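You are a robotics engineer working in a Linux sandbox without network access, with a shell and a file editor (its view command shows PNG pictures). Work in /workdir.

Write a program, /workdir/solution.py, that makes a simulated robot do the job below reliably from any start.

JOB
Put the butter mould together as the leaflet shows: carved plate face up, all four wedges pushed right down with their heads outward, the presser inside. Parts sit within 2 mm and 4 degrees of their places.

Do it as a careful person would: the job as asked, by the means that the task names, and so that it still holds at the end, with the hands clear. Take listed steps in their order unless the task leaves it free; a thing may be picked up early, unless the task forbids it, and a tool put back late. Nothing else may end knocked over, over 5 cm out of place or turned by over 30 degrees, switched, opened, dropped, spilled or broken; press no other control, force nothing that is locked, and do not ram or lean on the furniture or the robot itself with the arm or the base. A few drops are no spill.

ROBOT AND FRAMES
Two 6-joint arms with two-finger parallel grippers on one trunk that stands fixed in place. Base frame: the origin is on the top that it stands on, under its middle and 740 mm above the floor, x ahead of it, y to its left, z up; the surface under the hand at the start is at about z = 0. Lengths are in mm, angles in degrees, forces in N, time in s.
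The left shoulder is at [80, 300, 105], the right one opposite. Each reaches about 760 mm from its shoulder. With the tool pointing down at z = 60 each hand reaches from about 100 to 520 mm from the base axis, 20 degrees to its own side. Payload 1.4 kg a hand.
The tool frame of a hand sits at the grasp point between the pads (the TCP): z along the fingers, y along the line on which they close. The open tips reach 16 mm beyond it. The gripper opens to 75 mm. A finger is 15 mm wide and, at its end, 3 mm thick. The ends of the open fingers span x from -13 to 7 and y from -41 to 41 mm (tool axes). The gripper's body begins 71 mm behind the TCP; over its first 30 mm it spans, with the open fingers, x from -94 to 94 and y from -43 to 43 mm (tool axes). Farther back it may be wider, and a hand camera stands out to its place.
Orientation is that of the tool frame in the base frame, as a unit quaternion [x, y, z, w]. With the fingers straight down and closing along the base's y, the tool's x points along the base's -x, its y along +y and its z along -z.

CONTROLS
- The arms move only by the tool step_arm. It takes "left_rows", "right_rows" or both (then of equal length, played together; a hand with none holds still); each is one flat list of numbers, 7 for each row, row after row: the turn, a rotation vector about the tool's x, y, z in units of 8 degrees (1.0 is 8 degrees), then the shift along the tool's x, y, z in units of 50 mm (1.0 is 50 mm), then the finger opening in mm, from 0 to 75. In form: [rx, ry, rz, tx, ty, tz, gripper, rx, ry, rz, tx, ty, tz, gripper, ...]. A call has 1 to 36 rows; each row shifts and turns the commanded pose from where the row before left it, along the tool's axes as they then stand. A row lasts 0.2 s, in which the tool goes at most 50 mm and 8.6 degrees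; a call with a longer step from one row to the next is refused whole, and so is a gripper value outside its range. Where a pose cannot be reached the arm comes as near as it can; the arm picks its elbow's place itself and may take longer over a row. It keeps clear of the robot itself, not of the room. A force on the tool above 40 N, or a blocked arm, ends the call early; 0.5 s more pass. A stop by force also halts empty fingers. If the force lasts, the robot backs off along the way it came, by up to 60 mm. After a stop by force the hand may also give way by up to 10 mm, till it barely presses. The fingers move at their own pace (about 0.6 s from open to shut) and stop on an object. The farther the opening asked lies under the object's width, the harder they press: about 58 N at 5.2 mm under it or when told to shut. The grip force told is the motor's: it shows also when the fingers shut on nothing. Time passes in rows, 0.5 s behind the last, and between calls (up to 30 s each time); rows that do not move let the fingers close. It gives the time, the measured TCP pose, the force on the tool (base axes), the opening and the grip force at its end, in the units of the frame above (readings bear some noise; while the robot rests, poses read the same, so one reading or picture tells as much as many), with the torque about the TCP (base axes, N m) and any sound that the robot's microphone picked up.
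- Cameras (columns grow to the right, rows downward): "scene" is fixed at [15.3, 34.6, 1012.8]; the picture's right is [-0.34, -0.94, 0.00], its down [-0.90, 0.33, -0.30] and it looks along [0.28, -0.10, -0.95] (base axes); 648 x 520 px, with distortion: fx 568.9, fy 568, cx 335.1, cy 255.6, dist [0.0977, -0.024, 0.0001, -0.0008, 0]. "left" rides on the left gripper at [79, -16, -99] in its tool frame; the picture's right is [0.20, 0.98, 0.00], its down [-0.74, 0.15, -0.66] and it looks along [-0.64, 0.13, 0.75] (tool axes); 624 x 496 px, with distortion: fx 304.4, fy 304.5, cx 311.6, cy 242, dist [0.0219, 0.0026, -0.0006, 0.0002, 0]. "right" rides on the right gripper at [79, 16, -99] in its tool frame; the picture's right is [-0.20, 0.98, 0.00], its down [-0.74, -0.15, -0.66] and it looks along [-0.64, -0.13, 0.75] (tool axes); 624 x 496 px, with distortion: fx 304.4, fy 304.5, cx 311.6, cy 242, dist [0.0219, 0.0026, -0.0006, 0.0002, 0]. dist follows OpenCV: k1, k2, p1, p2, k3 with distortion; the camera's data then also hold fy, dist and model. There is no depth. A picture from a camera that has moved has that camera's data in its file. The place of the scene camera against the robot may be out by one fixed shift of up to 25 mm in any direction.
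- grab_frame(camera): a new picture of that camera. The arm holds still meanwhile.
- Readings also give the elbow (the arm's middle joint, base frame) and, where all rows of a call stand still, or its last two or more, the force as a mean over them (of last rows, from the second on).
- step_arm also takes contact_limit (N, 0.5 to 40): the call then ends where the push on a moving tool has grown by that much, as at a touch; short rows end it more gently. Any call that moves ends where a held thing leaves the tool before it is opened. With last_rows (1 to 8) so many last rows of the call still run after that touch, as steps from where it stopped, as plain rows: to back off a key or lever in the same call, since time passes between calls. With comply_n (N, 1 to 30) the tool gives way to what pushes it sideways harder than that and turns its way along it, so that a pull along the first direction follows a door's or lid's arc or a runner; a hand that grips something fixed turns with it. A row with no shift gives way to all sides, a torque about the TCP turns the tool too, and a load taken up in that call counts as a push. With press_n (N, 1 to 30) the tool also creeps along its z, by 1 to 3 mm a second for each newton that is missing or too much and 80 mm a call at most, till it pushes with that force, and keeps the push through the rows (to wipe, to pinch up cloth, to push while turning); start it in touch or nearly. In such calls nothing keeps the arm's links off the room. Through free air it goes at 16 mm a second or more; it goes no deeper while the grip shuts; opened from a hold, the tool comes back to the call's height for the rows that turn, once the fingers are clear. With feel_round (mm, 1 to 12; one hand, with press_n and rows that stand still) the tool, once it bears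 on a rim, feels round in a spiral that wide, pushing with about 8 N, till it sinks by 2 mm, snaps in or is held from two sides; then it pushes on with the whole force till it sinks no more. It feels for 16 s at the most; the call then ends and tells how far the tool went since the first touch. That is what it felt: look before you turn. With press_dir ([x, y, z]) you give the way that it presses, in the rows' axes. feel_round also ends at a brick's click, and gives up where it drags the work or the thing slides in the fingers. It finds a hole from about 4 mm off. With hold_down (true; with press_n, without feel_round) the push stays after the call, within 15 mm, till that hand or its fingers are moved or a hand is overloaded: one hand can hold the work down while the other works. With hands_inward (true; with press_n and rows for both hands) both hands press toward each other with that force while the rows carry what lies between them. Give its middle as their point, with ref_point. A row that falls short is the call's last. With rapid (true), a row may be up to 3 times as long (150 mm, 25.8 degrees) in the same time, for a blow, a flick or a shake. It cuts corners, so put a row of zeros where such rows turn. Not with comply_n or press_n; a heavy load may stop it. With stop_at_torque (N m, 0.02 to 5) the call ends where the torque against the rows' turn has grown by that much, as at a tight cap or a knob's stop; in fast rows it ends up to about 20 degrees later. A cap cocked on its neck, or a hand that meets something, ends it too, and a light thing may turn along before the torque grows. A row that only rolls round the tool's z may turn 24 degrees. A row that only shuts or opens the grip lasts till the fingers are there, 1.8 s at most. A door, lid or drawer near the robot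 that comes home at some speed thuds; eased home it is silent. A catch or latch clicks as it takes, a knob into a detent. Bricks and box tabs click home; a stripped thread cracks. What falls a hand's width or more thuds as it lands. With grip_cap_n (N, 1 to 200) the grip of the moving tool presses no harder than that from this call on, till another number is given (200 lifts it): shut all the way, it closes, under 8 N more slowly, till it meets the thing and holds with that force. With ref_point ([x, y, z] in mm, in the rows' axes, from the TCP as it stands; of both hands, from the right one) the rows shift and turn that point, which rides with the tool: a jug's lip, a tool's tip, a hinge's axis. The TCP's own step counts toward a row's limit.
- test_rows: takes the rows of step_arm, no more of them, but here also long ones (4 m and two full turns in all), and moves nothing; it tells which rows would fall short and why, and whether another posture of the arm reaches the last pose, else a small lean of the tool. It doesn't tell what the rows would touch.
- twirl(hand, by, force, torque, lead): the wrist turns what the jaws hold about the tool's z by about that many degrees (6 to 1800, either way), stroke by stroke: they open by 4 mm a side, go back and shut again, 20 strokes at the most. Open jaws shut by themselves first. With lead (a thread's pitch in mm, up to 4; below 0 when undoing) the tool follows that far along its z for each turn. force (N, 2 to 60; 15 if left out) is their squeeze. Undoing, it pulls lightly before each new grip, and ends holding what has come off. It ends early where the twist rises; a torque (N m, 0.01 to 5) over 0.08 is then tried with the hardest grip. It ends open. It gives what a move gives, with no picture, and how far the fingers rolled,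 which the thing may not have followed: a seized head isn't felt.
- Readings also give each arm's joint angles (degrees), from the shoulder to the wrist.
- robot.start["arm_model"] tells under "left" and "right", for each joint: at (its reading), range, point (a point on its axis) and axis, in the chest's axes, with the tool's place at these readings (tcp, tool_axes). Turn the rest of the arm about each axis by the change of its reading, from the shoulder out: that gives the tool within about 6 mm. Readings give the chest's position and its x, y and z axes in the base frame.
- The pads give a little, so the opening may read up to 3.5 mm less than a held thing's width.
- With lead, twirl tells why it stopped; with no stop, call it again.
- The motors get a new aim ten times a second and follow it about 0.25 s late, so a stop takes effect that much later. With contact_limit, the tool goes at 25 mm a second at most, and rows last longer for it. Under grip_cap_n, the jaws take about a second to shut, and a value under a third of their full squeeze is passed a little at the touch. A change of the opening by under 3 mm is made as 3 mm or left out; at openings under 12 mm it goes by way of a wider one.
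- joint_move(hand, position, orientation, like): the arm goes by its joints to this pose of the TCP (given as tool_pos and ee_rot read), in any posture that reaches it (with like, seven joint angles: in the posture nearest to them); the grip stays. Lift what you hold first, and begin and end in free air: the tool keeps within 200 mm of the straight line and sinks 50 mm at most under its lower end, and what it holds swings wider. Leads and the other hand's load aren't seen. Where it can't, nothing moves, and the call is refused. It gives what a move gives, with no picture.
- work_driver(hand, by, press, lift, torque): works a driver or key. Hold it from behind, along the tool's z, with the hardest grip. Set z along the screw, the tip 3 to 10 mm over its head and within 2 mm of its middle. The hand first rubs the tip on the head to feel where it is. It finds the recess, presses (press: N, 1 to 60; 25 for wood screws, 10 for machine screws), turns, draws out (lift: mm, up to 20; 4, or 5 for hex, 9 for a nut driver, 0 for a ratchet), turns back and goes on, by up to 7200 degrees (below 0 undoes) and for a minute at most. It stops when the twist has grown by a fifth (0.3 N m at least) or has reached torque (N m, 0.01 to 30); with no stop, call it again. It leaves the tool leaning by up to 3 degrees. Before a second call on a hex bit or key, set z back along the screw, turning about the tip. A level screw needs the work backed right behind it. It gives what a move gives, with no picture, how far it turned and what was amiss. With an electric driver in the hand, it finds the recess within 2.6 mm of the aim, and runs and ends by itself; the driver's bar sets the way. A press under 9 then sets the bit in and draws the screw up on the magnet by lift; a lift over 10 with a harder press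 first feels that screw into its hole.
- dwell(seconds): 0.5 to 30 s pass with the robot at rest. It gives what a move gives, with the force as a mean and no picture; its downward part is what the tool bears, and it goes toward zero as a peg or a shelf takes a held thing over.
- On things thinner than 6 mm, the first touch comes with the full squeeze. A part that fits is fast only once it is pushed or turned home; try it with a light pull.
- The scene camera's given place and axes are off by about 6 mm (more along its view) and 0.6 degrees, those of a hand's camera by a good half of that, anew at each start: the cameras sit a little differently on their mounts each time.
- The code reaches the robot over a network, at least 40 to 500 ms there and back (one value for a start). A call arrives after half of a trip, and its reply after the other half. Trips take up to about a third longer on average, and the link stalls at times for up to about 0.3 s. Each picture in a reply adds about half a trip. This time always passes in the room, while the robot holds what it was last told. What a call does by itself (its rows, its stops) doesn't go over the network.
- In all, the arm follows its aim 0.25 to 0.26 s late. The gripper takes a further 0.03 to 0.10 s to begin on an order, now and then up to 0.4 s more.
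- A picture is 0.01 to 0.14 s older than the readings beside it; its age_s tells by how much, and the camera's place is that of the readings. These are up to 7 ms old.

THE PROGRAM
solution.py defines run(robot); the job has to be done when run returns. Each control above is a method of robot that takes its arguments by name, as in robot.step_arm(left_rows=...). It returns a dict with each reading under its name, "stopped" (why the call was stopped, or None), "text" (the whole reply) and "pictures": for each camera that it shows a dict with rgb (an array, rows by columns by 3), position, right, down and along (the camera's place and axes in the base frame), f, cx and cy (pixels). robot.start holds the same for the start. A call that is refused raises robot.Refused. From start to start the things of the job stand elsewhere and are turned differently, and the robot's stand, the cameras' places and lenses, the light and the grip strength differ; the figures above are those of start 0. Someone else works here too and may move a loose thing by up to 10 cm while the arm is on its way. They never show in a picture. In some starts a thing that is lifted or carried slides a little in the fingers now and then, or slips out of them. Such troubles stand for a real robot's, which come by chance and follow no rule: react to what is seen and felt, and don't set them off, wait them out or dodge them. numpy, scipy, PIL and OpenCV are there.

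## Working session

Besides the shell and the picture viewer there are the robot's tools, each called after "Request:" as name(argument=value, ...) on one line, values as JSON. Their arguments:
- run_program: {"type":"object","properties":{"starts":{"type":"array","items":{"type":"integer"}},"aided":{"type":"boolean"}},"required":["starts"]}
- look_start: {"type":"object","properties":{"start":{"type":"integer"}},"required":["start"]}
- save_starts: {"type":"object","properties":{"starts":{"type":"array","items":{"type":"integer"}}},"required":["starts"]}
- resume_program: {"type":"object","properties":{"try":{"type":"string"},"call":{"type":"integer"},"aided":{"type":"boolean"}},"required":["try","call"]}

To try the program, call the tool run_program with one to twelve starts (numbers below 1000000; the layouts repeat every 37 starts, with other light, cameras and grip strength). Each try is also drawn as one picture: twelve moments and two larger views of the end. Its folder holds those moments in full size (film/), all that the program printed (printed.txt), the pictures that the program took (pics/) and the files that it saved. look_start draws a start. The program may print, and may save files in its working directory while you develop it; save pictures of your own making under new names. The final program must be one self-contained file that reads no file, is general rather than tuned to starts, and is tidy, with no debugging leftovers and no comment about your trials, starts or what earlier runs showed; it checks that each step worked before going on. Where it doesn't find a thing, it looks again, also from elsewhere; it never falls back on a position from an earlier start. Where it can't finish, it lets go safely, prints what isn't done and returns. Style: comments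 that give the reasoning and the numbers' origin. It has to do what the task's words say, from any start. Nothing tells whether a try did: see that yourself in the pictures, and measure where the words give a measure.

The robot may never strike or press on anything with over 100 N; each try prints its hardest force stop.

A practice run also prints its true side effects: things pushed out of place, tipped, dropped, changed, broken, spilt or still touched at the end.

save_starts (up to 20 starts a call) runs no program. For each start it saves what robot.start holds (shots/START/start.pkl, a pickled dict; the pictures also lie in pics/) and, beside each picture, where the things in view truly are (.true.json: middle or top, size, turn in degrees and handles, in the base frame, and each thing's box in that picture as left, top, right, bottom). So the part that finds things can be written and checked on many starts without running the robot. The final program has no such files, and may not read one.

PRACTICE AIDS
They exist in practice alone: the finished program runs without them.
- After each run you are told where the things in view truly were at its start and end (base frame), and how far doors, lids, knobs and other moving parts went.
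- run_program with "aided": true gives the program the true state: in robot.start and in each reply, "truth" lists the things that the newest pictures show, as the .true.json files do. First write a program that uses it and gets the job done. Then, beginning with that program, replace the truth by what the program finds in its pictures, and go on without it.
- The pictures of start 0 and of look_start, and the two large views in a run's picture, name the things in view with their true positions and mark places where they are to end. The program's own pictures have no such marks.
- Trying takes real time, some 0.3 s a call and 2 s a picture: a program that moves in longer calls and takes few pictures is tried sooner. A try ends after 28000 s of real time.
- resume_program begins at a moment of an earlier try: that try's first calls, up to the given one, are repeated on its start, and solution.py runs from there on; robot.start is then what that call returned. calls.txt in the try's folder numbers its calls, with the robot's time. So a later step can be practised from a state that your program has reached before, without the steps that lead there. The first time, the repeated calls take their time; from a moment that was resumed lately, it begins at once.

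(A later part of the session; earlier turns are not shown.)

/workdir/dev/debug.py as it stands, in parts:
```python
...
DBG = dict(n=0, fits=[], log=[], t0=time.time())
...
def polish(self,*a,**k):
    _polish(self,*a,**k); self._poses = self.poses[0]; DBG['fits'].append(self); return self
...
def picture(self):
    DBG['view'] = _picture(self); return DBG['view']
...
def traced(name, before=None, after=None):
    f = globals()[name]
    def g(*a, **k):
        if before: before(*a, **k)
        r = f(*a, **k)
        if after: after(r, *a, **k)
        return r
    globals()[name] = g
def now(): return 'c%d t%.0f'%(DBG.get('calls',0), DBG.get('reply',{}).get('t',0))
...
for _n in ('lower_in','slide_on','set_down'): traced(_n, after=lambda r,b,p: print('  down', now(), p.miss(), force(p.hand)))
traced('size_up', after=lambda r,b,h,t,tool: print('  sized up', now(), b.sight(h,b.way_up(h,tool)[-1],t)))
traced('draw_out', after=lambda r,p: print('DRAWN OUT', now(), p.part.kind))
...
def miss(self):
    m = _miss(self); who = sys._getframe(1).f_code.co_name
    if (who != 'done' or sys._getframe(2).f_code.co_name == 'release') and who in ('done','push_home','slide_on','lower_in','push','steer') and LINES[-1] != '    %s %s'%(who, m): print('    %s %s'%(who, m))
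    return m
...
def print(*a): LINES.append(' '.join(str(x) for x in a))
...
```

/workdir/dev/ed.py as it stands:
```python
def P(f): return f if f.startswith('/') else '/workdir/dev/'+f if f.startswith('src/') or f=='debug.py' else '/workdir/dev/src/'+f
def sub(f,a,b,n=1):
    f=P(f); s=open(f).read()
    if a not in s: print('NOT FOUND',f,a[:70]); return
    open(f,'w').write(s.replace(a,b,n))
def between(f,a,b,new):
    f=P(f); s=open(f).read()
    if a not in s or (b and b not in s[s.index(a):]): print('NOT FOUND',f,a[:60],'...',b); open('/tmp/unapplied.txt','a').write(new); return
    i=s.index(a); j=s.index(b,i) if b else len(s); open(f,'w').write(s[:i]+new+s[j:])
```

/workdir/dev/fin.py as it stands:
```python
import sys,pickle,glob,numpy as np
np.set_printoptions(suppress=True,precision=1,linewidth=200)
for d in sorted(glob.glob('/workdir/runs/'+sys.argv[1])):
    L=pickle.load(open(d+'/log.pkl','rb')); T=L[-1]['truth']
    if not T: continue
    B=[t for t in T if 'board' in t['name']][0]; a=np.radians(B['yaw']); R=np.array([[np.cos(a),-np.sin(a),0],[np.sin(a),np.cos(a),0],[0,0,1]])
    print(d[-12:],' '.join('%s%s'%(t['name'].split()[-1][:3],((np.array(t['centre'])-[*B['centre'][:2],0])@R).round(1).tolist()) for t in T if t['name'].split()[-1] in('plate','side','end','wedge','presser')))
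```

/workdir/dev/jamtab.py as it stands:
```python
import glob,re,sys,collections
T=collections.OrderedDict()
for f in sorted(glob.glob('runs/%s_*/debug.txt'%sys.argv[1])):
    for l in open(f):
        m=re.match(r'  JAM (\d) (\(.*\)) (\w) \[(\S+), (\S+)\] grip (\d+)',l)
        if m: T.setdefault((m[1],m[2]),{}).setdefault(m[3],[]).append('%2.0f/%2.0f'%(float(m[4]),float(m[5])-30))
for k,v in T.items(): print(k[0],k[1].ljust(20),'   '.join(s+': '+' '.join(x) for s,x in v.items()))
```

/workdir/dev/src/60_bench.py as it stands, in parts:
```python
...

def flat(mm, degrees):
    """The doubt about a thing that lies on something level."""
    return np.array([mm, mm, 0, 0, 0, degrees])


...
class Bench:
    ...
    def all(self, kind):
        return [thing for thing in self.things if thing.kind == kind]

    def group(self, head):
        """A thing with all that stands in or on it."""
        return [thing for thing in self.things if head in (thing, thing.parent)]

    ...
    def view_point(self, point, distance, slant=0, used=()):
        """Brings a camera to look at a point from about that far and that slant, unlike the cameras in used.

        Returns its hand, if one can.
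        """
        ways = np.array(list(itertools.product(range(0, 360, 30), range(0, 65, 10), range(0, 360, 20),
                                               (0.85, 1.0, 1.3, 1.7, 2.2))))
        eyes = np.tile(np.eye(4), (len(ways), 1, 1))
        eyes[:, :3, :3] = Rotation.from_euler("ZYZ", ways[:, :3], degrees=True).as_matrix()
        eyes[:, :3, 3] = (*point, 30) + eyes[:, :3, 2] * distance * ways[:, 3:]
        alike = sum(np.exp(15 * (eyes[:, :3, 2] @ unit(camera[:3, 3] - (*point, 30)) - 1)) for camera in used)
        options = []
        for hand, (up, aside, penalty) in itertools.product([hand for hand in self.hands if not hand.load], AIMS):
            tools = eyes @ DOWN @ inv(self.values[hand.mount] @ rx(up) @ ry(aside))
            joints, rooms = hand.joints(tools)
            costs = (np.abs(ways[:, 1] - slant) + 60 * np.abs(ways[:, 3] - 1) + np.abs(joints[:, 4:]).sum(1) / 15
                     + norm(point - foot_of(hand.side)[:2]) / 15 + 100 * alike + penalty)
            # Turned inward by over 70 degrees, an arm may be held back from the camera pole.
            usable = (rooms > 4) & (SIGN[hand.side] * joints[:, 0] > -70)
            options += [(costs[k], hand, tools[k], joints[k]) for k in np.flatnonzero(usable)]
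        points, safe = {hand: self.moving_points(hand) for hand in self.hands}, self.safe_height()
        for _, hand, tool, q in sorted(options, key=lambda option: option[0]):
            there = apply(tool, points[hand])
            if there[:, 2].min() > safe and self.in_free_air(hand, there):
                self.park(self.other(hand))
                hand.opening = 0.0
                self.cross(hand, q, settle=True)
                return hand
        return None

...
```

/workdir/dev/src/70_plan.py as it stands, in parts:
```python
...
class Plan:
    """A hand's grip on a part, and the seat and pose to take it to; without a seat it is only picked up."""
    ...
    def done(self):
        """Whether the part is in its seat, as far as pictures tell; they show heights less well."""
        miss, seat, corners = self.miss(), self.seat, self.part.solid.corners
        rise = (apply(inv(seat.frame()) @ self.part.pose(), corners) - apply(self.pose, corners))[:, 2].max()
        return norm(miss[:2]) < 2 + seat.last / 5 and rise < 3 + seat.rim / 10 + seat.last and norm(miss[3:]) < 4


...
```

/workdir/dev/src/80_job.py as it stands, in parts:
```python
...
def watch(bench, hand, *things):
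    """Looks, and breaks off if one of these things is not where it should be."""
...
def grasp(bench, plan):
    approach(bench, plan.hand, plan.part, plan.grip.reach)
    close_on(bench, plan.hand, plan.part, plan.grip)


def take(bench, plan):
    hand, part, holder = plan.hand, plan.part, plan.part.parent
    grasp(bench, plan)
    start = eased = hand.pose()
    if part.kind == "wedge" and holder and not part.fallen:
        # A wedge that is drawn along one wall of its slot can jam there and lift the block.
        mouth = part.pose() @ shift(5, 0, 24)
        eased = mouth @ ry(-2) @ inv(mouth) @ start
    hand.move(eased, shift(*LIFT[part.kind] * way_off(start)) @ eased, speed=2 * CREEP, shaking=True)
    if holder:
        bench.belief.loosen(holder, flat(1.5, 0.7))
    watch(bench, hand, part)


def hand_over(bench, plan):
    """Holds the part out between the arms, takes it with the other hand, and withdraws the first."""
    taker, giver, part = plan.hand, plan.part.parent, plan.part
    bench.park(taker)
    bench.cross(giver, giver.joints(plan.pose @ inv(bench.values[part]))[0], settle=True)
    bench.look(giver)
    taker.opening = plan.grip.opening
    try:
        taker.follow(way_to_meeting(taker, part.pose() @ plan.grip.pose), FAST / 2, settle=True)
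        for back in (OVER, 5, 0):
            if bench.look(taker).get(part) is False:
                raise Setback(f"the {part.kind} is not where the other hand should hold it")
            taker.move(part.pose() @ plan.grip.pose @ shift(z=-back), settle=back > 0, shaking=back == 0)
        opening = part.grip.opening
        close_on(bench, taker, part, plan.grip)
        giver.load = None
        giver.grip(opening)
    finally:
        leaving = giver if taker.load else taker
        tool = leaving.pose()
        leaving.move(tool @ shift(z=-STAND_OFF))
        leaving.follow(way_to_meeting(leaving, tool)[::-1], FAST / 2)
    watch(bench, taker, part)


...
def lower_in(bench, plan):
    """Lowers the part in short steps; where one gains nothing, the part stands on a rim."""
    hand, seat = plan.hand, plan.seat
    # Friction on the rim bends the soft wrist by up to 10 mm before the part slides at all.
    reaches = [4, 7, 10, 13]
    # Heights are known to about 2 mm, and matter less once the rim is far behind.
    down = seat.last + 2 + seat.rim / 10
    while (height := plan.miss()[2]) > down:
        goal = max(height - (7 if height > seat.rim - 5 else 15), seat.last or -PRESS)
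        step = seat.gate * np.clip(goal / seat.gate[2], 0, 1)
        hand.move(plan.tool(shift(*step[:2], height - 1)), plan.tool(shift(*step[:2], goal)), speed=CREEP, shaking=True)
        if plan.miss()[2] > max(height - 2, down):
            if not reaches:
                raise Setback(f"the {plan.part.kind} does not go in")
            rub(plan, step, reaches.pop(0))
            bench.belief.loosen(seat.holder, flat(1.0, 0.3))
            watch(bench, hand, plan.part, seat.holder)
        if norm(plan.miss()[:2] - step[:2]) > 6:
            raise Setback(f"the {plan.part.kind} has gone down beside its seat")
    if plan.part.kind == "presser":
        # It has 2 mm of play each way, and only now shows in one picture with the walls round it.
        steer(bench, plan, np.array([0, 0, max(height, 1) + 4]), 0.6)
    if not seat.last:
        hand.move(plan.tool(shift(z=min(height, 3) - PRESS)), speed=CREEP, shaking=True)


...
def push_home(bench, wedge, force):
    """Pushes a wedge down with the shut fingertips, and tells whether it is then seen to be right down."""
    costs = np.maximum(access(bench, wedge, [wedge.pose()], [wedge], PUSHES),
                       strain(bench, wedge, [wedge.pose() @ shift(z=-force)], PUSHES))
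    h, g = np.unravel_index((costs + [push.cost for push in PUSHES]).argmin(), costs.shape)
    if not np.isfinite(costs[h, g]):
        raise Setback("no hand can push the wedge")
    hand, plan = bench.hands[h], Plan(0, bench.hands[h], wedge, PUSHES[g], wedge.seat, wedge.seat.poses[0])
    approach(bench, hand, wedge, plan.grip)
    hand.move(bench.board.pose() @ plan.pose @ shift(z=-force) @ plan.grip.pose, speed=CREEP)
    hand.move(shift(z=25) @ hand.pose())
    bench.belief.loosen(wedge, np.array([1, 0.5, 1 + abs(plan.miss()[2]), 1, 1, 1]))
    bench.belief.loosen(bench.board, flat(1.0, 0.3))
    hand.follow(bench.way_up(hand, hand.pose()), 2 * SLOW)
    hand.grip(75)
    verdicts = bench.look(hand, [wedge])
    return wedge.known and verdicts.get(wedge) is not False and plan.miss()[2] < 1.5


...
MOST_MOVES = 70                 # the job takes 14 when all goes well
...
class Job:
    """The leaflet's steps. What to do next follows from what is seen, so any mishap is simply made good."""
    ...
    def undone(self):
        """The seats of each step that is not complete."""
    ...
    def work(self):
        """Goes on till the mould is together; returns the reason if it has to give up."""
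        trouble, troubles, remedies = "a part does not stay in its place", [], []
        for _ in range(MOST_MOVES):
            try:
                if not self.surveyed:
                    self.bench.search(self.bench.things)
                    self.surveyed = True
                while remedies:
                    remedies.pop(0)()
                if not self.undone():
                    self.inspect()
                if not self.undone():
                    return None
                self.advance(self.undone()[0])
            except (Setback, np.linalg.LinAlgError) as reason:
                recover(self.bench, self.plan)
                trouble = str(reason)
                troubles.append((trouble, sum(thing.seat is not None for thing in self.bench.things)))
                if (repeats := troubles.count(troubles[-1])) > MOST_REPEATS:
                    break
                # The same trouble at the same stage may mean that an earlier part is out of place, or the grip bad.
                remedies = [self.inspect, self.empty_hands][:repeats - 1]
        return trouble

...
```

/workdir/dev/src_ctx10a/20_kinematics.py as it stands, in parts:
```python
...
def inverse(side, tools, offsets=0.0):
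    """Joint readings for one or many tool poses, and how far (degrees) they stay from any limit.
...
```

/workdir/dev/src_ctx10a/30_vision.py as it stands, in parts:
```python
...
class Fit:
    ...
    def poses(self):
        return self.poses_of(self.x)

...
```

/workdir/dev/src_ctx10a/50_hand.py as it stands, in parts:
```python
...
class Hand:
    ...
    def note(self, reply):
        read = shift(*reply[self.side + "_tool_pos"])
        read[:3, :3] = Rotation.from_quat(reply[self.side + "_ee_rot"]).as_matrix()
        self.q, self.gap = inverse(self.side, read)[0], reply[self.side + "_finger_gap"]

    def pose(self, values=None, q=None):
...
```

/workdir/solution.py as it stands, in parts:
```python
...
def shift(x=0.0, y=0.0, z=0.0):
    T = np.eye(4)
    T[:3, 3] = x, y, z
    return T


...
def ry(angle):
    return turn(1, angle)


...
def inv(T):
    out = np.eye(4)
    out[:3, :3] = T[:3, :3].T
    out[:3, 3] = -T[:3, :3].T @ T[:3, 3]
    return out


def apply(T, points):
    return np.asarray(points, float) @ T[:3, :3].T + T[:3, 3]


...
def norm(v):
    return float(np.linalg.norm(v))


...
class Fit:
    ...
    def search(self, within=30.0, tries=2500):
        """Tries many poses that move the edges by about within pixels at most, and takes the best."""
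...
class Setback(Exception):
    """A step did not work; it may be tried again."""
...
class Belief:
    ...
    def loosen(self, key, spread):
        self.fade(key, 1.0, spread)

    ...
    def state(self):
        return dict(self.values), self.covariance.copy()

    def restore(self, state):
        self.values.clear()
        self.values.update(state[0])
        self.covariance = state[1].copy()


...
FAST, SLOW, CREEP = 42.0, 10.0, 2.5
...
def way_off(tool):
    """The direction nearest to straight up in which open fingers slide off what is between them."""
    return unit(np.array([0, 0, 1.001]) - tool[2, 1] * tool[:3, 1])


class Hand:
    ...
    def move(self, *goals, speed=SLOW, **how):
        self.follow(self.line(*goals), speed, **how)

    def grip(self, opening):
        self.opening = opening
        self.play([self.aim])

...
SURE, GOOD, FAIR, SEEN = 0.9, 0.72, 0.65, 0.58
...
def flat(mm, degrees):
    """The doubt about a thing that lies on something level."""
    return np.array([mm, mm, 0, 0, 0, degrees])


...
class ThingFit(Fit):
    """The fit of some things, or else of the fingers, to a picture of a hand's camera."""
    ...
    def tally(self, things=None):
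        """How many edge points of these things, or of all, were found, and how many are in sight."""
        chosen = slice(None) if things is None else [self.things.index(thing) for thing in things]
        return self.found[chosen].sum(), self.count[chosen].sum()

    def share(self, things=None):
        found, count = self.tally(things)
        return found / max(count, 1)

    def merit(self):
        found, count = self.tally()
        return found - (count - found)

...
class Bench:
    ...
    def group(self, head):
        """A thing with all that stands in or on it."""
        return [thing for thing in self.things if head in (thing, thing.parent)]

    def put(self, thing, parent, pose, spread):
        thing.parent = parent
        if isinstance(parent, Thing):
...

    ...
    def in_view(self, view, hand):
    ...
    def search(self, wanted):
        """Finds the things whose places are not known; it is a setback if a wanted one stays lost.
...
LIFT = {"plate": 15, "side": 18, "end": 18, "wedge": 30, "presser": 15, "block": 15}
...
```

```bash
cd /workdir; python3 dev/jamtab.py 038
```

```text
0 (0, 0, 0, 0, 0)      a: 13/15  0/ 0 14/18   b:  0/ 0  0/ 0  0/ 0   c:  0/ 0  0/ 0  0/ 0
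0 (0, 0, 0, 0, 3)      a:  0/ 0  0/ 0 13/16   b:  0/ 0  0/ 0  0/ 0   c:  0/ 0  0/ 0  0/ 0
0 (0, 0, 0, 0, -3)     a: 12/13 13/16 14/16   b:  0/12  0/ 0  0/ 0   c:  0/16  0/ 0  0/ 0
0 (0, -2, 0, 0, 0)     a:  0/ 0  0/ 0 15/18   b:  0/ 0  0/ 0  0/ 0   c:  0/ 0  0/ 0  0/ 0
0 (0, 0, 4, 0, 0)      a:  0/ 6  0/ 0 15/20   b:  0/ 6  0/ 6  0/ 0   c:  0/ 6  0/ 0  0/ 0
0 (0, 0, -4, 0, 0)     a:  1/11  0/12 12/16   b:  0/ 9  0/ 0  0/ 9   c:  0/10  0/ 0  0/ 9
3 (0, 0, 0, 0, 0)      a:  0/ 0  0/ 0  0/ 0   b:  0/ 0  0/ 0  0/ 0   c:  0/ 0  0/ 0  0/ 0
3 (0, 0, 0, 0, 3)      a:  0/ 0  0/ 0  0/ 0   b:  0/ 0  0/ 0  0/ 0   c:  0/ 0  0/ 0  0/ 0
3 (0, 0, 0, 0, -3)     a:  0/ 0  0/ 0  0/ 0   b:  0/ 0  0/ 0  0/ 0   c:  0/ 0  0/ 0  0/ 0
3 (0, -2, 0, 0, 0)     a:  0/ 0  0/ 0  0/ 0   b:  0/ 0  0/ 0  0/ 0   c:  0/ 0  0/ 0  0/ 0
3 (0, 0, 4, 0, 0)      a:  0/ 0  0/ 0  0/15   b:  0/ 0  0/ 0  0/17   c:  0/ 0  0/ 0  0/19
3 (0, 0, -4, 0, 0)     a:  0/ 8  0/ 9  0/ 0   b:  0/ 0  0/ 0  0/ 0   c:  0/ 0  0/10  0/13
1 (0, 0, 0, 0, 0)      a:  0/ 0  0/ 0  0/ 0   b:  0/ 0  0/ 0  0/ 0   c:  0/ 0  0/ 0  0/ 0
1 (0, 0, 0, 0, 3)      a:  0/ 0  0/ 0  0/ 0   b:  0/ 0  0/ 0  0/ 0   c:  0/ 0  0/ 0  0/ 0
1 (0, 0, 0, 0, -3)     a:  0/ 0  0/ 0  0/ 0   b:  0/ 0  0/ 0  0/ 0   c:  0/ 0  0/ 0  0/ 0
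1 (0, -2, 0, 0, 0)     a:  0/ 0  0/ 0  0/ 0   b:  0/ 0  0/ 0  0/ 0   c:  0/ 0  0/ 0  0/ 0
1 (0, 0, 4, 0, 0)      a:  0/ 0  0/ 0   b:  0/ 0  0/ 0  0/ 0   c:  0/ 0  0/ 0  0/ 0
1 (0, 0, -4, 0, 0)     a:  0/ 0  0/ 0  0/ 0   b:  0/ 0  0/ 0  0/ 0   c:  0/ 0  0/ 0  0/ 0
```

```bash
cd /workdir; cat > /tmp/e.py <<'EOF'
import sys; sys.path.insert(0,'dev')
from ed import *
between('80_job.py','def take(bench, plan):','def hand_over(','''def comes_along(bench, hand, holder, lift):
    """Whether a picture shows the holder carried along by that move of the hand, rather than where it stood."""
    view, before, fits = hand.picture(), bench.belief.state(), []
    for pose, doubt in ((holder.pose(), np.zeros(6)), (lift @ holder.pose(), np.full(6, 3.0))):
        bench.values[holder] = pose
        bench.belief.loosen(holder, doubt)
        fits.append(ThingFit(view, hand, bench.group(holder), bench.in_view(view, hand)).search().search(6).polish())
        bench.belief.restore(before)
    return fits[1].share() > GOOD and fits[1].merit() > fits[0].merit() + 20


def leaning_inward(wedge):
    """The move that leans a wedge toward the middle of its block, by the 4 degrees of play in its slot.

    Cocked the other way, it jams, and the harder the more of the block's weight hangs on it.
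    """
    mouth = wedge.pose() @ shift(5, 0, 24)
    inward = np.sign(apply(inv(mouth), wedge.home[0].pose()[:3, 3])[0])
    return mouth @ ry(4 * inward) @ inv(mouth)


def take(bench, plan):
    hand, part, holder = plan.hand, plan.part, plan.part.parent
    in_slot = holder is bench.block and not part.fallen
    grasp(bench, plan)
    start = hand.pose()
    eased = leaning_inward(part) @ start if in_slot else start
    hand.move(eased, shift(*LIFT[part.kind] * way_off(start)) @ eased, speed=2 * CREEP, shaking=True)
    if holder:
        bench.belief.loosen(holder, flat(1.5, 0.7))
    if in_slot and comes_along(bench, hand, holder, hand.pose() @ inv(eased)):
        hand.move(start, speed=CREEP, shaking=True)
        hand.load = None
        bench.put(part, *part.home, np.full(6, 1.5))
        hand.grip(plan.grip.opening)
        raise Setback("the wedge sticks in its block")
    watch(bench, hand, part)


''')
sub('80_job.py','''        if plan.miss()[2] > max(height - 2, down):
            if not reaches:
''','''        if plan.miss()[2] > max(height - 2, down):
            # Leaning fingers may come to rest on the end's top; a wedge that is 8 mm in finds its own way.
            if seat.last and height < seat.rim - 8:
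                break
            if not reaches:
''')
sub('debug.py',"traced('size_up'","""_comes = comes_along
def comes_along(bench, hand, holder, lift):
    DBG['fits'] = []; r = _comes(bench, hand, holder, lift); b = [t for t in DBG.get('truth', []) if t['name'] == 'wedge block']
    print('ALONG' if r else '  along', now(), ' | '.join('%d/%.2f'%(f.tally()[1], f.share()) for f in DBG['fits']), b and b[0]['foot_top_z']); return r
traced('size_up'""")
EOF
python3 /tmp/e.py
cat > dev/stick.py <<'EOF'

# ===== experiment: each wedge is first leant the wrong way =====
STICK = set()
_leaning = leaning_inward
def leaning_inward(wedge):
    T = _leaning(wedge)
    if wedge in STICK: return T
    STICK.add(wedge); return inv(T) @ inv(T) if _leaning(wedge)[2,2] < 1 else T
EOF
python3 dev/build.py debug stick; sed -n '/^def lower_in/,/^def slide_on/p' solution.py
```

```text
def lower_in(bench, plan):
    """Lowers the part in short steps; where one gains nothing, the part stands on a rim."""
    hand, seat = plan.hand, plan.seat
    # Friction on the rim bends the soft wrist by up to 10 mm before the part slides at all.
    reaches = [4, 7, 10, 13]
    # Heights are known to about 2 mm, and matter less once the rim is far behind.
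    down = seat.last + 2 + seat.rim / 10
    while (height := plan.miss()[2]) > down:
        goal = max(height - (7 if height > seat.rim - 5 else 15), seat.last or -PRESS)
        step = seat.gate * np.clip(goal / seat.gate[2], 0, 1)
        hand.move(plan.tool(shift(*step[:2], height - 1)), plan.tool(shift(*step[:2], goal)), speed=CREEP, shaking=True)
        if plan.miss()[2] > max(height - 2, down):
            # Leaning fingers may come to rest on the end's top; a wedge that is 8 mm in finds its own way.
            if seat.last and height < seat.rim - 8:
                break
            if not reaches:
                raise Setback(f"the {plan.part.kind} does not go in")
            rub(plan, step, reaches.pop(0))
            bench.belief.loosen(seat.holder, flat(1.0, 0.3))
            watch(bench, hand, plan.part, seat.holder)
        if norm(plan.miss()[:2] - step[:2]) > 6:
            raise Setback(f"the {plan.part.kind} has gone down beside its seat")
    if plan.part.kind == "presser":
        # It has 2 mm of play each way, and only now shows in one picture with the walls round it.
        steer(bench, plan, np.array([0, 0, max(height, 1) + 4]), 0.6)
    if not seat.last:
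        hand.move(plan.tool(shift(z=min(height, 3) - PRESS)), speed=CREEP, shaking=True)


def slide_on(bench, plan):
```

Request:
run_program(starts=[2043,2057,2031,2050], aided=true)

```text
start 2043: the program did not end by itself; ended at 29078 s after 6121 calls; force stops 0; side effects: none; picture: runs/039_start2043/film.png
truly, at the start (base frame, mm): mould board middle [415.0, 50.0, 12.0], turned -114.0 degrees; carved plate middle [215.0, -141.0, 6.0], turned -65.0 degrees; mould side middle [369.0, 402.0, 43.0], turned -121.0 degrees; arched mould end middle [458.0, 349.0, 46.0], turned -31.0 degrees; wedge middle [413.0, -172.0, 43.0], turned -71.0 degrees; wedge middle [425.0, -208.0, 43.0], turned -71.0 degrees; mould side middle [413.0, 376.0, 43.0], turned -121.0 degrees; arched mould end middle [503.0, 323.0, 46.0], turned -31.0 degrees; wedge middle [437.0, -244.0, 43.0], turned -71.0 degrees; wedge middle [449.0, -280.0, 43.0], turned -71.0 degrees; butter presser middle [325.0, -423.0, 42.0], turned -121.0 degrees; wedge block middle [430.0, -223.0, 15.0], turned -71.0 degrees; drying rack middle [436.0, 363.0, 10.0], turned -31.0 degrees; butter mould leaflet middle [668.0, -14.0, 133.0], turned -88.0 degrees
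truly, at the end (base frame, mm): mould board middle [408.0, 40.0, 12.0], turned -114.0 degrees; carved plate middle [408.0, 40.0, 22.0], turned -114.0 degrees; mould side middle [311.0, 272.0, 35.0], turned -61.0 degrees; arched mould end middle [206.0, 416.0, 55.0], turned 155.0 degrees; wedge middle [416.0, -177.0, 43.0], turned -75.0 degrees; wedge middle [425.0, -213.0, 43.0], turned -75.0 degrees; mould side middle [120.0, 417.0, 34.0], turned -23.0 degrees; arched mould end middle [316.0, 186.0, 41.0], turned -62.0 degrees; wedge middle [347.0, -8.0, 21.0], turned 156.0 degrees; butter presser middle [325.0, -423.0, 42.0], turned -121.0 degrees; drying rack middle [436.0, 363.0, 10.0], turned -31.0 degrees; wedge block middle [430.0, -228.0, 15.0], turned -75.0 degrees

start 2057: the program ran to its end; ended at 1091 s after 523 calls; force stops 0; side effects: none; picture: runs/039_start2057/film.png
truly, at the start (base frame, mm): mould board middle [218.0, -11.0, 12.0], turned -20.0 degrees; carved plate middle [255.0, -300.0, 6.0], turned -108.0 degrees; mould side middle [273.0, 235.0, 43.0], turned -88.0 degrees; arched mould end middle [377.0, 240.0, 46.0], turned 2.0 degrees; wedge middle [404.0, -210.0, 43.0], turned -94.0 degrees; wedge middle [402.0, -248.0, 43.0], turned -94.0 degrees; mould side middle [325.0, 237.0, 43.0], turned -88.0 degrees; arched mould end middle [429.0, 242.0, 46.0], turned 2.0 degrees; wedge middle [399.0, -286.0, 43.0], turned -94.0 degrees; wedge middle [397.0, -324.0, 43.0], turned -94.0 degrees; butter presser middle [302.0, -465.0, 42.0], turned 74.0 degrees; wedge block middle [401.0, -264.0, 15.0], turned -94.0 degrees; drying rack middle [351.0, 238.0, 10.0], turned 2.0 degrees; butter mould leaflet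 middle [641.0, -162.0, 133.0], turned -75.0 degrees
truly, at the end (base frame, mm): mould board middle [218.0, -11.0, 12.0], turned -20.0 degrees; mould side middle [205.0, -46.0, 46.0], turned -20.0 degrees; arched mould end middle [291.0, -38.0, 54.0], turned -20.0 degrees; wedge middle [142.0, 56.0, 57.0], turned 160.0 degrees; wedge middle [294.0, -79.0, 57.0], turned -21.0 degrees; mould side middle [231.0, 23.0, 46.0], turned -20.0 degrees; arched mould end middle [145.0, 16.0, 54.0], turned -20.0 degrees; wedge middle [320.0, -10.0, 57.0], turned -20.0 degrees; wedge middle [116.0, -12.0, 57.0], turned 160.0 degrees; butter presser middle [218.0, -12.0, 69.0], turned 160.0 degrees; drying rack middle [351.0, 238.0, 10.0], turned 2.0 degrees; wedge block middle [399.0, -259.0, 15.0], turned -93.0 degrees
70/1.00 [23.0, 68.0] / SETBACK c376 t814 the wedge sticks in its block / INSPECTED c522 t1082 [ 0.52 -0.96 27.37] / END c523 t1091 real 1053

start 2031: the program ran to its end; ended at 1134 s after 523 calls; force stops 0; side effects: none; picture: runs/039_start2031/film.png
truly, at the start (base frame, mm): mould board middle [290.0, -20.0, 12.0], turned -31.0 degrees; carved plate middle [187.0, -263.0, 6.0], turned -124.0 degrees; mould side middle [295.0, 248.0, 43.0], turned -111.0 degrees; arched mould end middle [392.0, 212.0, 46.0], turned -21.0 degrees; wedge middle [375.0, -256.0, 43.0], turned -79.0 degrees; wedge middle [382.0, -293.0, 43.0], turned -79.0 degrees; mould side middle [343.0, 230.0, 43.0], turned -111.0 degrees; arched mould end middle [441.0, 194.0, 46.0], turned -21.0 degrees; wedge middle [389.0, -331.0, 43.0], turned -79.0 degrees; wedge middle [396.0, -368.0, 43.0], turned -79.0 degrees; butter presser middle [279.0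, -527.0, 42.0], turned -31.0 degrees; wedge block middle [385.0, -309.0, 15.0], turned -79.0 degrees; drying rack middle [368.0, 221.0, 10.0], turned -21.0 degrees; butter mould leaflet middle [581.0, -134.0, 133.0], turned -84.0 degrees
truly, at the end (base frame, mm): mould board middle [290.0, -20.0, 12.0], turned -31.0 degrees; mould side middle [271.0, -52.0, 46.0], turned 149.0 degrees; arched mould end middle [356.0, -61.0, 54.0], turned -31.0 degrees; wedge middle [189.0, -3.0, 57.0], turned 149.0 degrees; wedge middle [352.0, -101.0, 57.0], turned -31.0 degrees; mould side middle [308.0, 11.0, 46.0], turned 149.0 degrees; arched mould end middle [223.0, 20.0, 54.0], turned 149.0 degrees; wedge middle [227.0, 60.0, 57.0], turned 149.0 degrees; wedge middle [390.0, -38.0, 57.0], turned -31.0 degrees; butter presser middle [289.0, -21.0, 69.0], turned 149.0 degrees; wedge block middle [379.0, -302.0, 15.0], turned -80.0 degrees; drying rack middle [367.0, 221.0, 10.0], turned -21.0 degrees
    21. / HANDOVER c395 t885 wedge to right width 7 [ 10.     0.    70 / INSPECTED c522 t1128 [-0.8  -0.7  27.17] / END c523 t1134 real 1127

start 2050: the program ran to its end; ended at 914 s after 492 calls; force stops 0; side effects: none; picture: runs/039_start2050/film.png
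truly, at the start (base frame, mm): mould board middle [337.0, -77.0, 12.0], turned -96.0 degrees; carved plate middle [299.0, -353.0, 6.0], turned 159.0 degrees; mould side middle [328.0, 262.0, 43.0], turned -108.0 degrees; arched mould end middle [427.0, 229.0, 46.0], turned -18.0 degrees; wedge middle [476.0, -318.0, 43.0], turned -87.0 degrees; wedge middle [478.0, -356.0, 43.0], turned -87.0 degrees; mould side middle [378.0, 246.0, 43.0], turned -108.0 degrees; arched mould end middle [477.0, 213.0, 46.0], turned -18.0 degrees; wedge middle [480.0, -394.0, 43.0], turned -87.0 degrees; wedge middle [482.0, -432.0, 43.0], turned -87.0 degrees; butter presser middle [289.0, -562.0, 42.0], turned 107.0 degrees; drying rack middle [402.0, 237.0, 10.0], turned -18.0 degrees; wedge block middle [479.0, -371.0, 15.0], turned -87.0 degrees; butter mould leaflet middle [651.0, -53.0, 133.0], turned -82.0 degrees
truly, at the end (base frame, mm): mould board middle [337.0, -77.0, 12.0], turned -96.0 degrees; carved plate middle [337.0, -77.0, 22.0], turned -96.0 degrees; mould side middle [373.0, -81.0, 46.0], turned 84.0 degrees; arched mould end middle [328.0, -154.0, 54.0], turned -96.0 degrees; wedge middle [364.0, -175.0, 57.0], turned -96.0 degrees; wedge middle [291.0, -168.0, 57.0], turned -96.0 degrees; mould side middle [300.0, -73.0, 46.0], turned 84.0 degrees; arched mould end middle [345.0, 0.0, 54.0], turned -96.0 degrees; wedge middle [310.0, 21.0, 57.0], turned 84.0 degrees; wedge middle [383.0, 14.0, 57.0], turned 83.0 degrees; butter presser middle [337.0, -77.0, 69.0], turned -96.0 degrees; drying rack middle [406.0, 236.0, 10.0], turned -17.0 degrees; wedge block middle [474.0, -364.0, 15.0], turned -88.0 degrees
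 | 63/0.92 [22.0, 70.0] / SETBACK c364 t705 the wedge sticks in its block / INSPECTED c491 t909 [ 0.43 -0.26 27.14] / END c492 t914 real 922
```

```bash
cd /workdir; for r in runs/039_*; do echo == $r; grep -i "along\|FORGET\|SETBACK\|DRAWN\|LAID\|CRASH" $r/debug.txt | cut -c1-150; done; python3 dev/fin.py "039_*"
```

```text
== runs/039_start2031
FORGET c228 t553 side [318.52   5.41  10.95]
LAID c228 t553 side board [318.   6.  45.] tilt 0
ALONG c239 t591 180/0.40 | 171/0.81 [15.0, 58.0]
SETBACK c241 t596 the wedge sticks in its block
  along c253 t612 195/0.86 | 195/0.50 [0.0, 30.0]
ALONG c282 t660 99/0.41 | 99/0.90 [21.0, 63.0]
SETBACK c284 t665 the wedge sticks in its block
  along c296 t682 103/0.95 | 128/0.48 [0.0, 30.0]
ALONG c321 t726 85/0.52 | 76/0.88 [23.0, 74.0]
SETBACK c323 t730 the wedge sticks in its block
  along c335 t746 71/0.96 | 71/0.77 [0.0, 30.0]
FORGET c361 t788 wedge [ 383.93 -322.34    5.64]
SETBACK c361 t788 the fingers missed the wedge
LAID c371 t818 wedge None [ 340. -220.    4.] tilt 90
== runs/039_start2043
== runs/039_start2050
ALONG c252 t534 155/0.46 | 155/0.94 [17.0, 52.0]
SETBACK c254 t538 the wedge sticks in its block
  along c266 t553 201/0.90 | 216/0.41 [0.0, 30.0]
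ALONG c293 t593 77/0.38 | 82/0.94 [23.0, 66.0]
SETBACK c295 t598 the wedge sticks in its block
  along c307 t613 102/0.99 | 133/0.35 [0.0, 30.0]
  along c335 t656 91/0.81 | 89/0.40 [0.0, 30.0]
ALONG c362 t700 58/0.38 | 63/0.92 [22.0, 70.0]
SETBACK c364 t705 the wedge sticks in its block
  along c376 t718 58/0.93 | 66/0.18 [0.0, 30.0]
== runs/039_start2057
ALONG c237 t582 162/0.43 | 169/0.89 [17.0, 54.0]
SETBACK c239 t586 the wedge sticks in its block
  along c251 t603 208/0.94 | 257/0.46 [0.0, 30.0]
  along c280 t649 173/0.91 | 203/0.60 [0.0, 30.0]
ALONG c307 t692 79/0.57 | 73/0.74 [22.0, 72.0]
SETBACK c309 t696 the wedge sticks in its block
  along c321 t711 64/0.91 | 74/0.72 [0.0, 30.0]
ALONG c374 t809 65/0.40 | 70/1.00 [23.0, 68.0]
SETBACK c376 t814 the wedge sticks in its block
  along c388 t829 67/1.00 | 72/0.29 [0.0, 30.0]
39_start2031 pla[0.5, -0.9, 22.0] sid[0.2, -37.2, 46.0] end[77.7, -1.2, 54.0] wed[-95.3, -37.4, 57.0] wed[94.9, -37.5, 57.0] sid[-0.5, 35.8, 46.0] end[-78.0, -0.2, 54.0] wed[-95.2, 36.1, 57.0] wed[95.0, 36.1, 57.0] pre[-0.3, -1.4, 69.0]grep: runs/039_start2043/debug.txt: No such file or directory
Traceback (most recent call last):
  File "/workdir/dev/fin.py", line 4, in <module>
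    L=pickle.load(open(d+'/log.pkl','rb')); T=L[-1]['truth']
                  ~~~~^^^^^^^^^^^^^^^^^^^
FileNotFoundError: [Errno 2] No such file or directory: '/workdir/runs/039_start2043/log.pkl'
```

```bash
cd /workdir; ls runs/039_start2043 | head -8; ls runs/039_start2043 | wc -l; ls runs/039_start2043/film; tail -3 runs/039_start2043/calls.txt | cut -c1-200; grep -n -i "stop\|slip\|thud\|sound" runs/039_start2043/calls.txt | cut -c1-160 | head -20; sed -n '1p;300p;400p;500p;600p;700p;800p;1000p' runs/039_start2043/calls.txt | cut -c1-160
```

```text
calls.txt
film
film.png
look000.jpg
look001.jpg
look002.jpg
look003.jpg
look004.jpg
2397
00_0s.png
01_731s.png
02_3083s.png
03_5603s.png
04_9805s.png
05_13015s.png
06_15760s.png
07_19759s.png
08_22834s.png
09_24536s.png
10_27456s.png
11_29078s.png
6119 29070.5 s grab_frame
6120 29076.8 s step_arm
6121 29077.5 s grab_frame
1 5.4 s step_arm
300 815.7 s step_arm
400 1098.9 s step_arm
500 1503.4 s step_arm
600 1946.2 s step_arm
700 2406.4 s step_arm
800 2948.1 s grab_frame
1000 4271.6 s step_arm
```

View /workdir/runs/039_start2043/film.png

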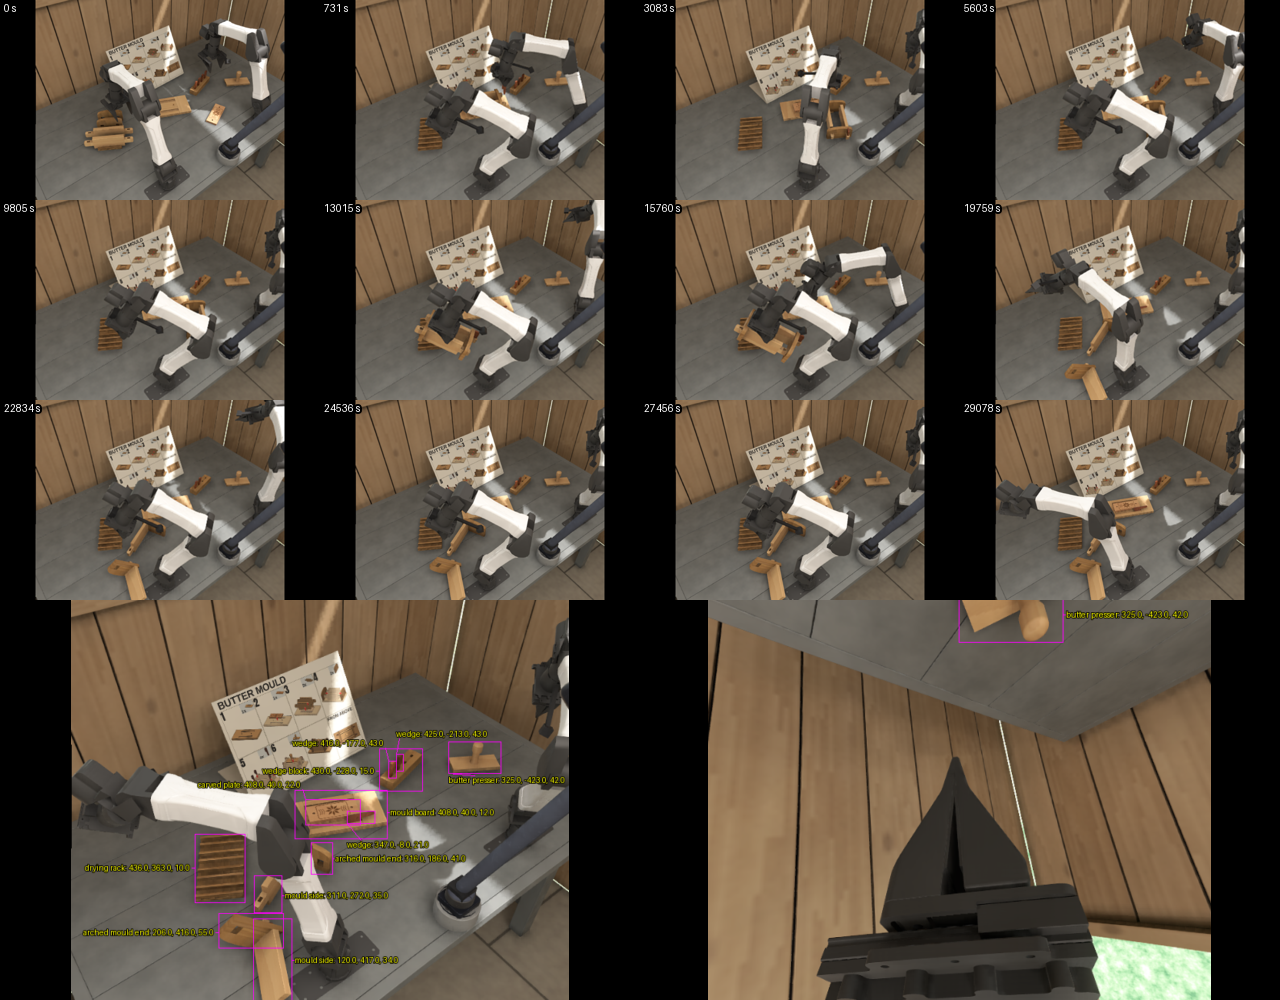

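```bash
cd /workdir; cat > /tmp/e.py <<'EOF'
import sys; sys.path.insert(0,'dev')
from ed import *
sub('50_hand.py','''        self.q, self.gap = inverse(self.side, read)[0], reply[self.side + "_finger_gap"]
''','''        self.q, self.gap, self.time = inverse(self.side, read)[0], reply[self.side + "_finger_gap"], reply["t"]
''')
sub('60_bench.py','''

def flat(mm, degrees):''','''# Seconds; three times what the job takes when all goes well. Going on after that is more likely to harm than help.
PATIENCE = 2400


def flat(mm, degrees):''')
sub('60_bench.py','''    def group(self, head):''','''    def late(self):
        return max(hand.time for hand in self.hands) - self.robot.start["t"] > PATIENCE

    def group(self, head):''')
sub('60_bench.py','''        Returns its hand, if one can.
        """
''','''        Returns its hand, if one can and there is still time.
        """
        if self.late():
            return None
''')
sub('80_job.py','''        for _ in range(MOST_MOVES):
            try:
''','''        for _ in range(MOST_MOVES):
            if self.bench.late() and self.undone():
                break
            try:
''')
EOF
python3 /tmp/e.py
python3 - <<'EOF'
import cv2,numpy as np,pickle
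print(pickle.load(open(sorted(__import__('glob').glob('shots/*/start.pkl'))[0],'rb'))['t'])
idx=list(range(96,216,4))
ims=[]
for i in idx:
    im=cv2.resize(cv2.imread('runs/039_start2043/look%03d.jpg'%i),(390,310)); cv2.putText(im,str(i),(4,26),0,.9,(0,255,255),2); ims.append(im)
cv2.imwrite('v/m.jpg',np.vstack([np.hstack(ims[k:k+6]) for k in range(0,30,6)]))
EOF
```

```text
0.0
```

View /workdir/v/m.jpg

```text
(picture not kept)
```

```bash
cd /workdir; cat > /tmp/e.py <<'EOF'
import sys; sys.path.insert(0,'dev')
from ed import *
sub('70_plan.py','''        return norm(miss[:2]) < 2 + seat.last / 5 and rise < 3 + seat.rim / 10 + seat.last and norm(miss[3:]) < 4
''','''        if self.part.kind == "wedge":
            # It need only stand in its mortise, to be pushed down later; pulled out, it could lift the mould.
            return norm(miss[:2]) < 6 and rise < seat.rim - 3 and norm(miss[3:]) < 18
        return norm(miss[:2]) < 2 and rise < 3 + seat.rim / 10 and norm(miss[3:]) < 4
''')
sub('80_job.py','''            # Leaning fingers may come to rest on the end's top; a wedge that is 8 mm in finds its own way.
''','''            # A wedge that sticks when it is well past the rim is let go there, and pushed down later.
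''')
sub('80_job.py','''    hand.move(bench.board.pose() @ plan.pose @ shift(z=-force) @ plan.grip.pose, speed=CREEP)
''','''    hand.move(bench.board.pose() @ plan.pose @ shift(z=-force) @ plan.grip.pose, speed=CREEP)
    if plan.miss()[2] > 5:
        # A wedge that stood high is now to be sought where the fingertips have got to.
        bench.put(wedge, bench.board, inv(bench.board.pose()) @ hand.pose() @ inv(plan.grip.pose), np.full(6, 2.0))
''')
EOF
python3 /tmp/e.py; awk 'length>120' dev/src/*.py; python3 dev/build.py; cp -r dev/src dev/src_ctx11a; python3 -c "import solution; print('ok')"; python3 -m pyflakes solution.py 2>/dev/null | head; grep -n "print(\|open(\|truth\|DBG" solution.py; wc -l solution.py; head -30 solution.py
```

```text
ok
2460:        print(f"Not done, because {trouble}. Not in place:", ", ".join(seats[0].kind for seats in job.undone()))
2460 solution.py
import itertools

import cv2
import numpy as np
from scipy.spatial import ConvexHull, cKDTree
from scipy.spatial.transform import Rotation

# ---------------------------------------------------------------------------
# Poses: 4 x 4 matrices; lengths in mm, angles in degrees
# ---------------------------------------------------------------------------


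def shift(x=0.0, y=0.0, z=0.0):
    T = np.eye(4)
    T[:3, 3] = x, y, z
    return T


def turn(axis, angle):
    """A turn about the x, y or z axis (axis 0, 1 or 2)."""
    c, s = np.cos(np.radians(angle)), np.sin(np.radians(angle))
    i, j = (axis + 1) % 3, (axis + 2) % 3
    T = np.eye(4)
    T[i, i], T[i, j], T[j, i], T[j, j] = c, -s, s, c
    return T


def rx(angle):
    return turn(0, angle)
```

```bash
cd /workdir; python3 - <<'EOF'
import pickle,glob,solution as S
class R: start=pickle.load(open(sorted(glob.glob('shots/*/start.pkl'))[0],'rb'))
j=S.Job(R()); print(j.bench.late(), len(j.undone()))
b=j.bench; b.put(b.board,None,S.np.eye(4),0); w=b.all('wedge')[0]; seat=j.steps[3][0]
for z in (0,25,40):
    b.put(w,b.board,seat.poses[0]@S.shift(z=z)@S.ry(5),1); print(z,S.Plan(0,None,w,None,seat,seat.poses[0]).done())
EOF
```

```text
False 5
0 True
25 True
40 False
```

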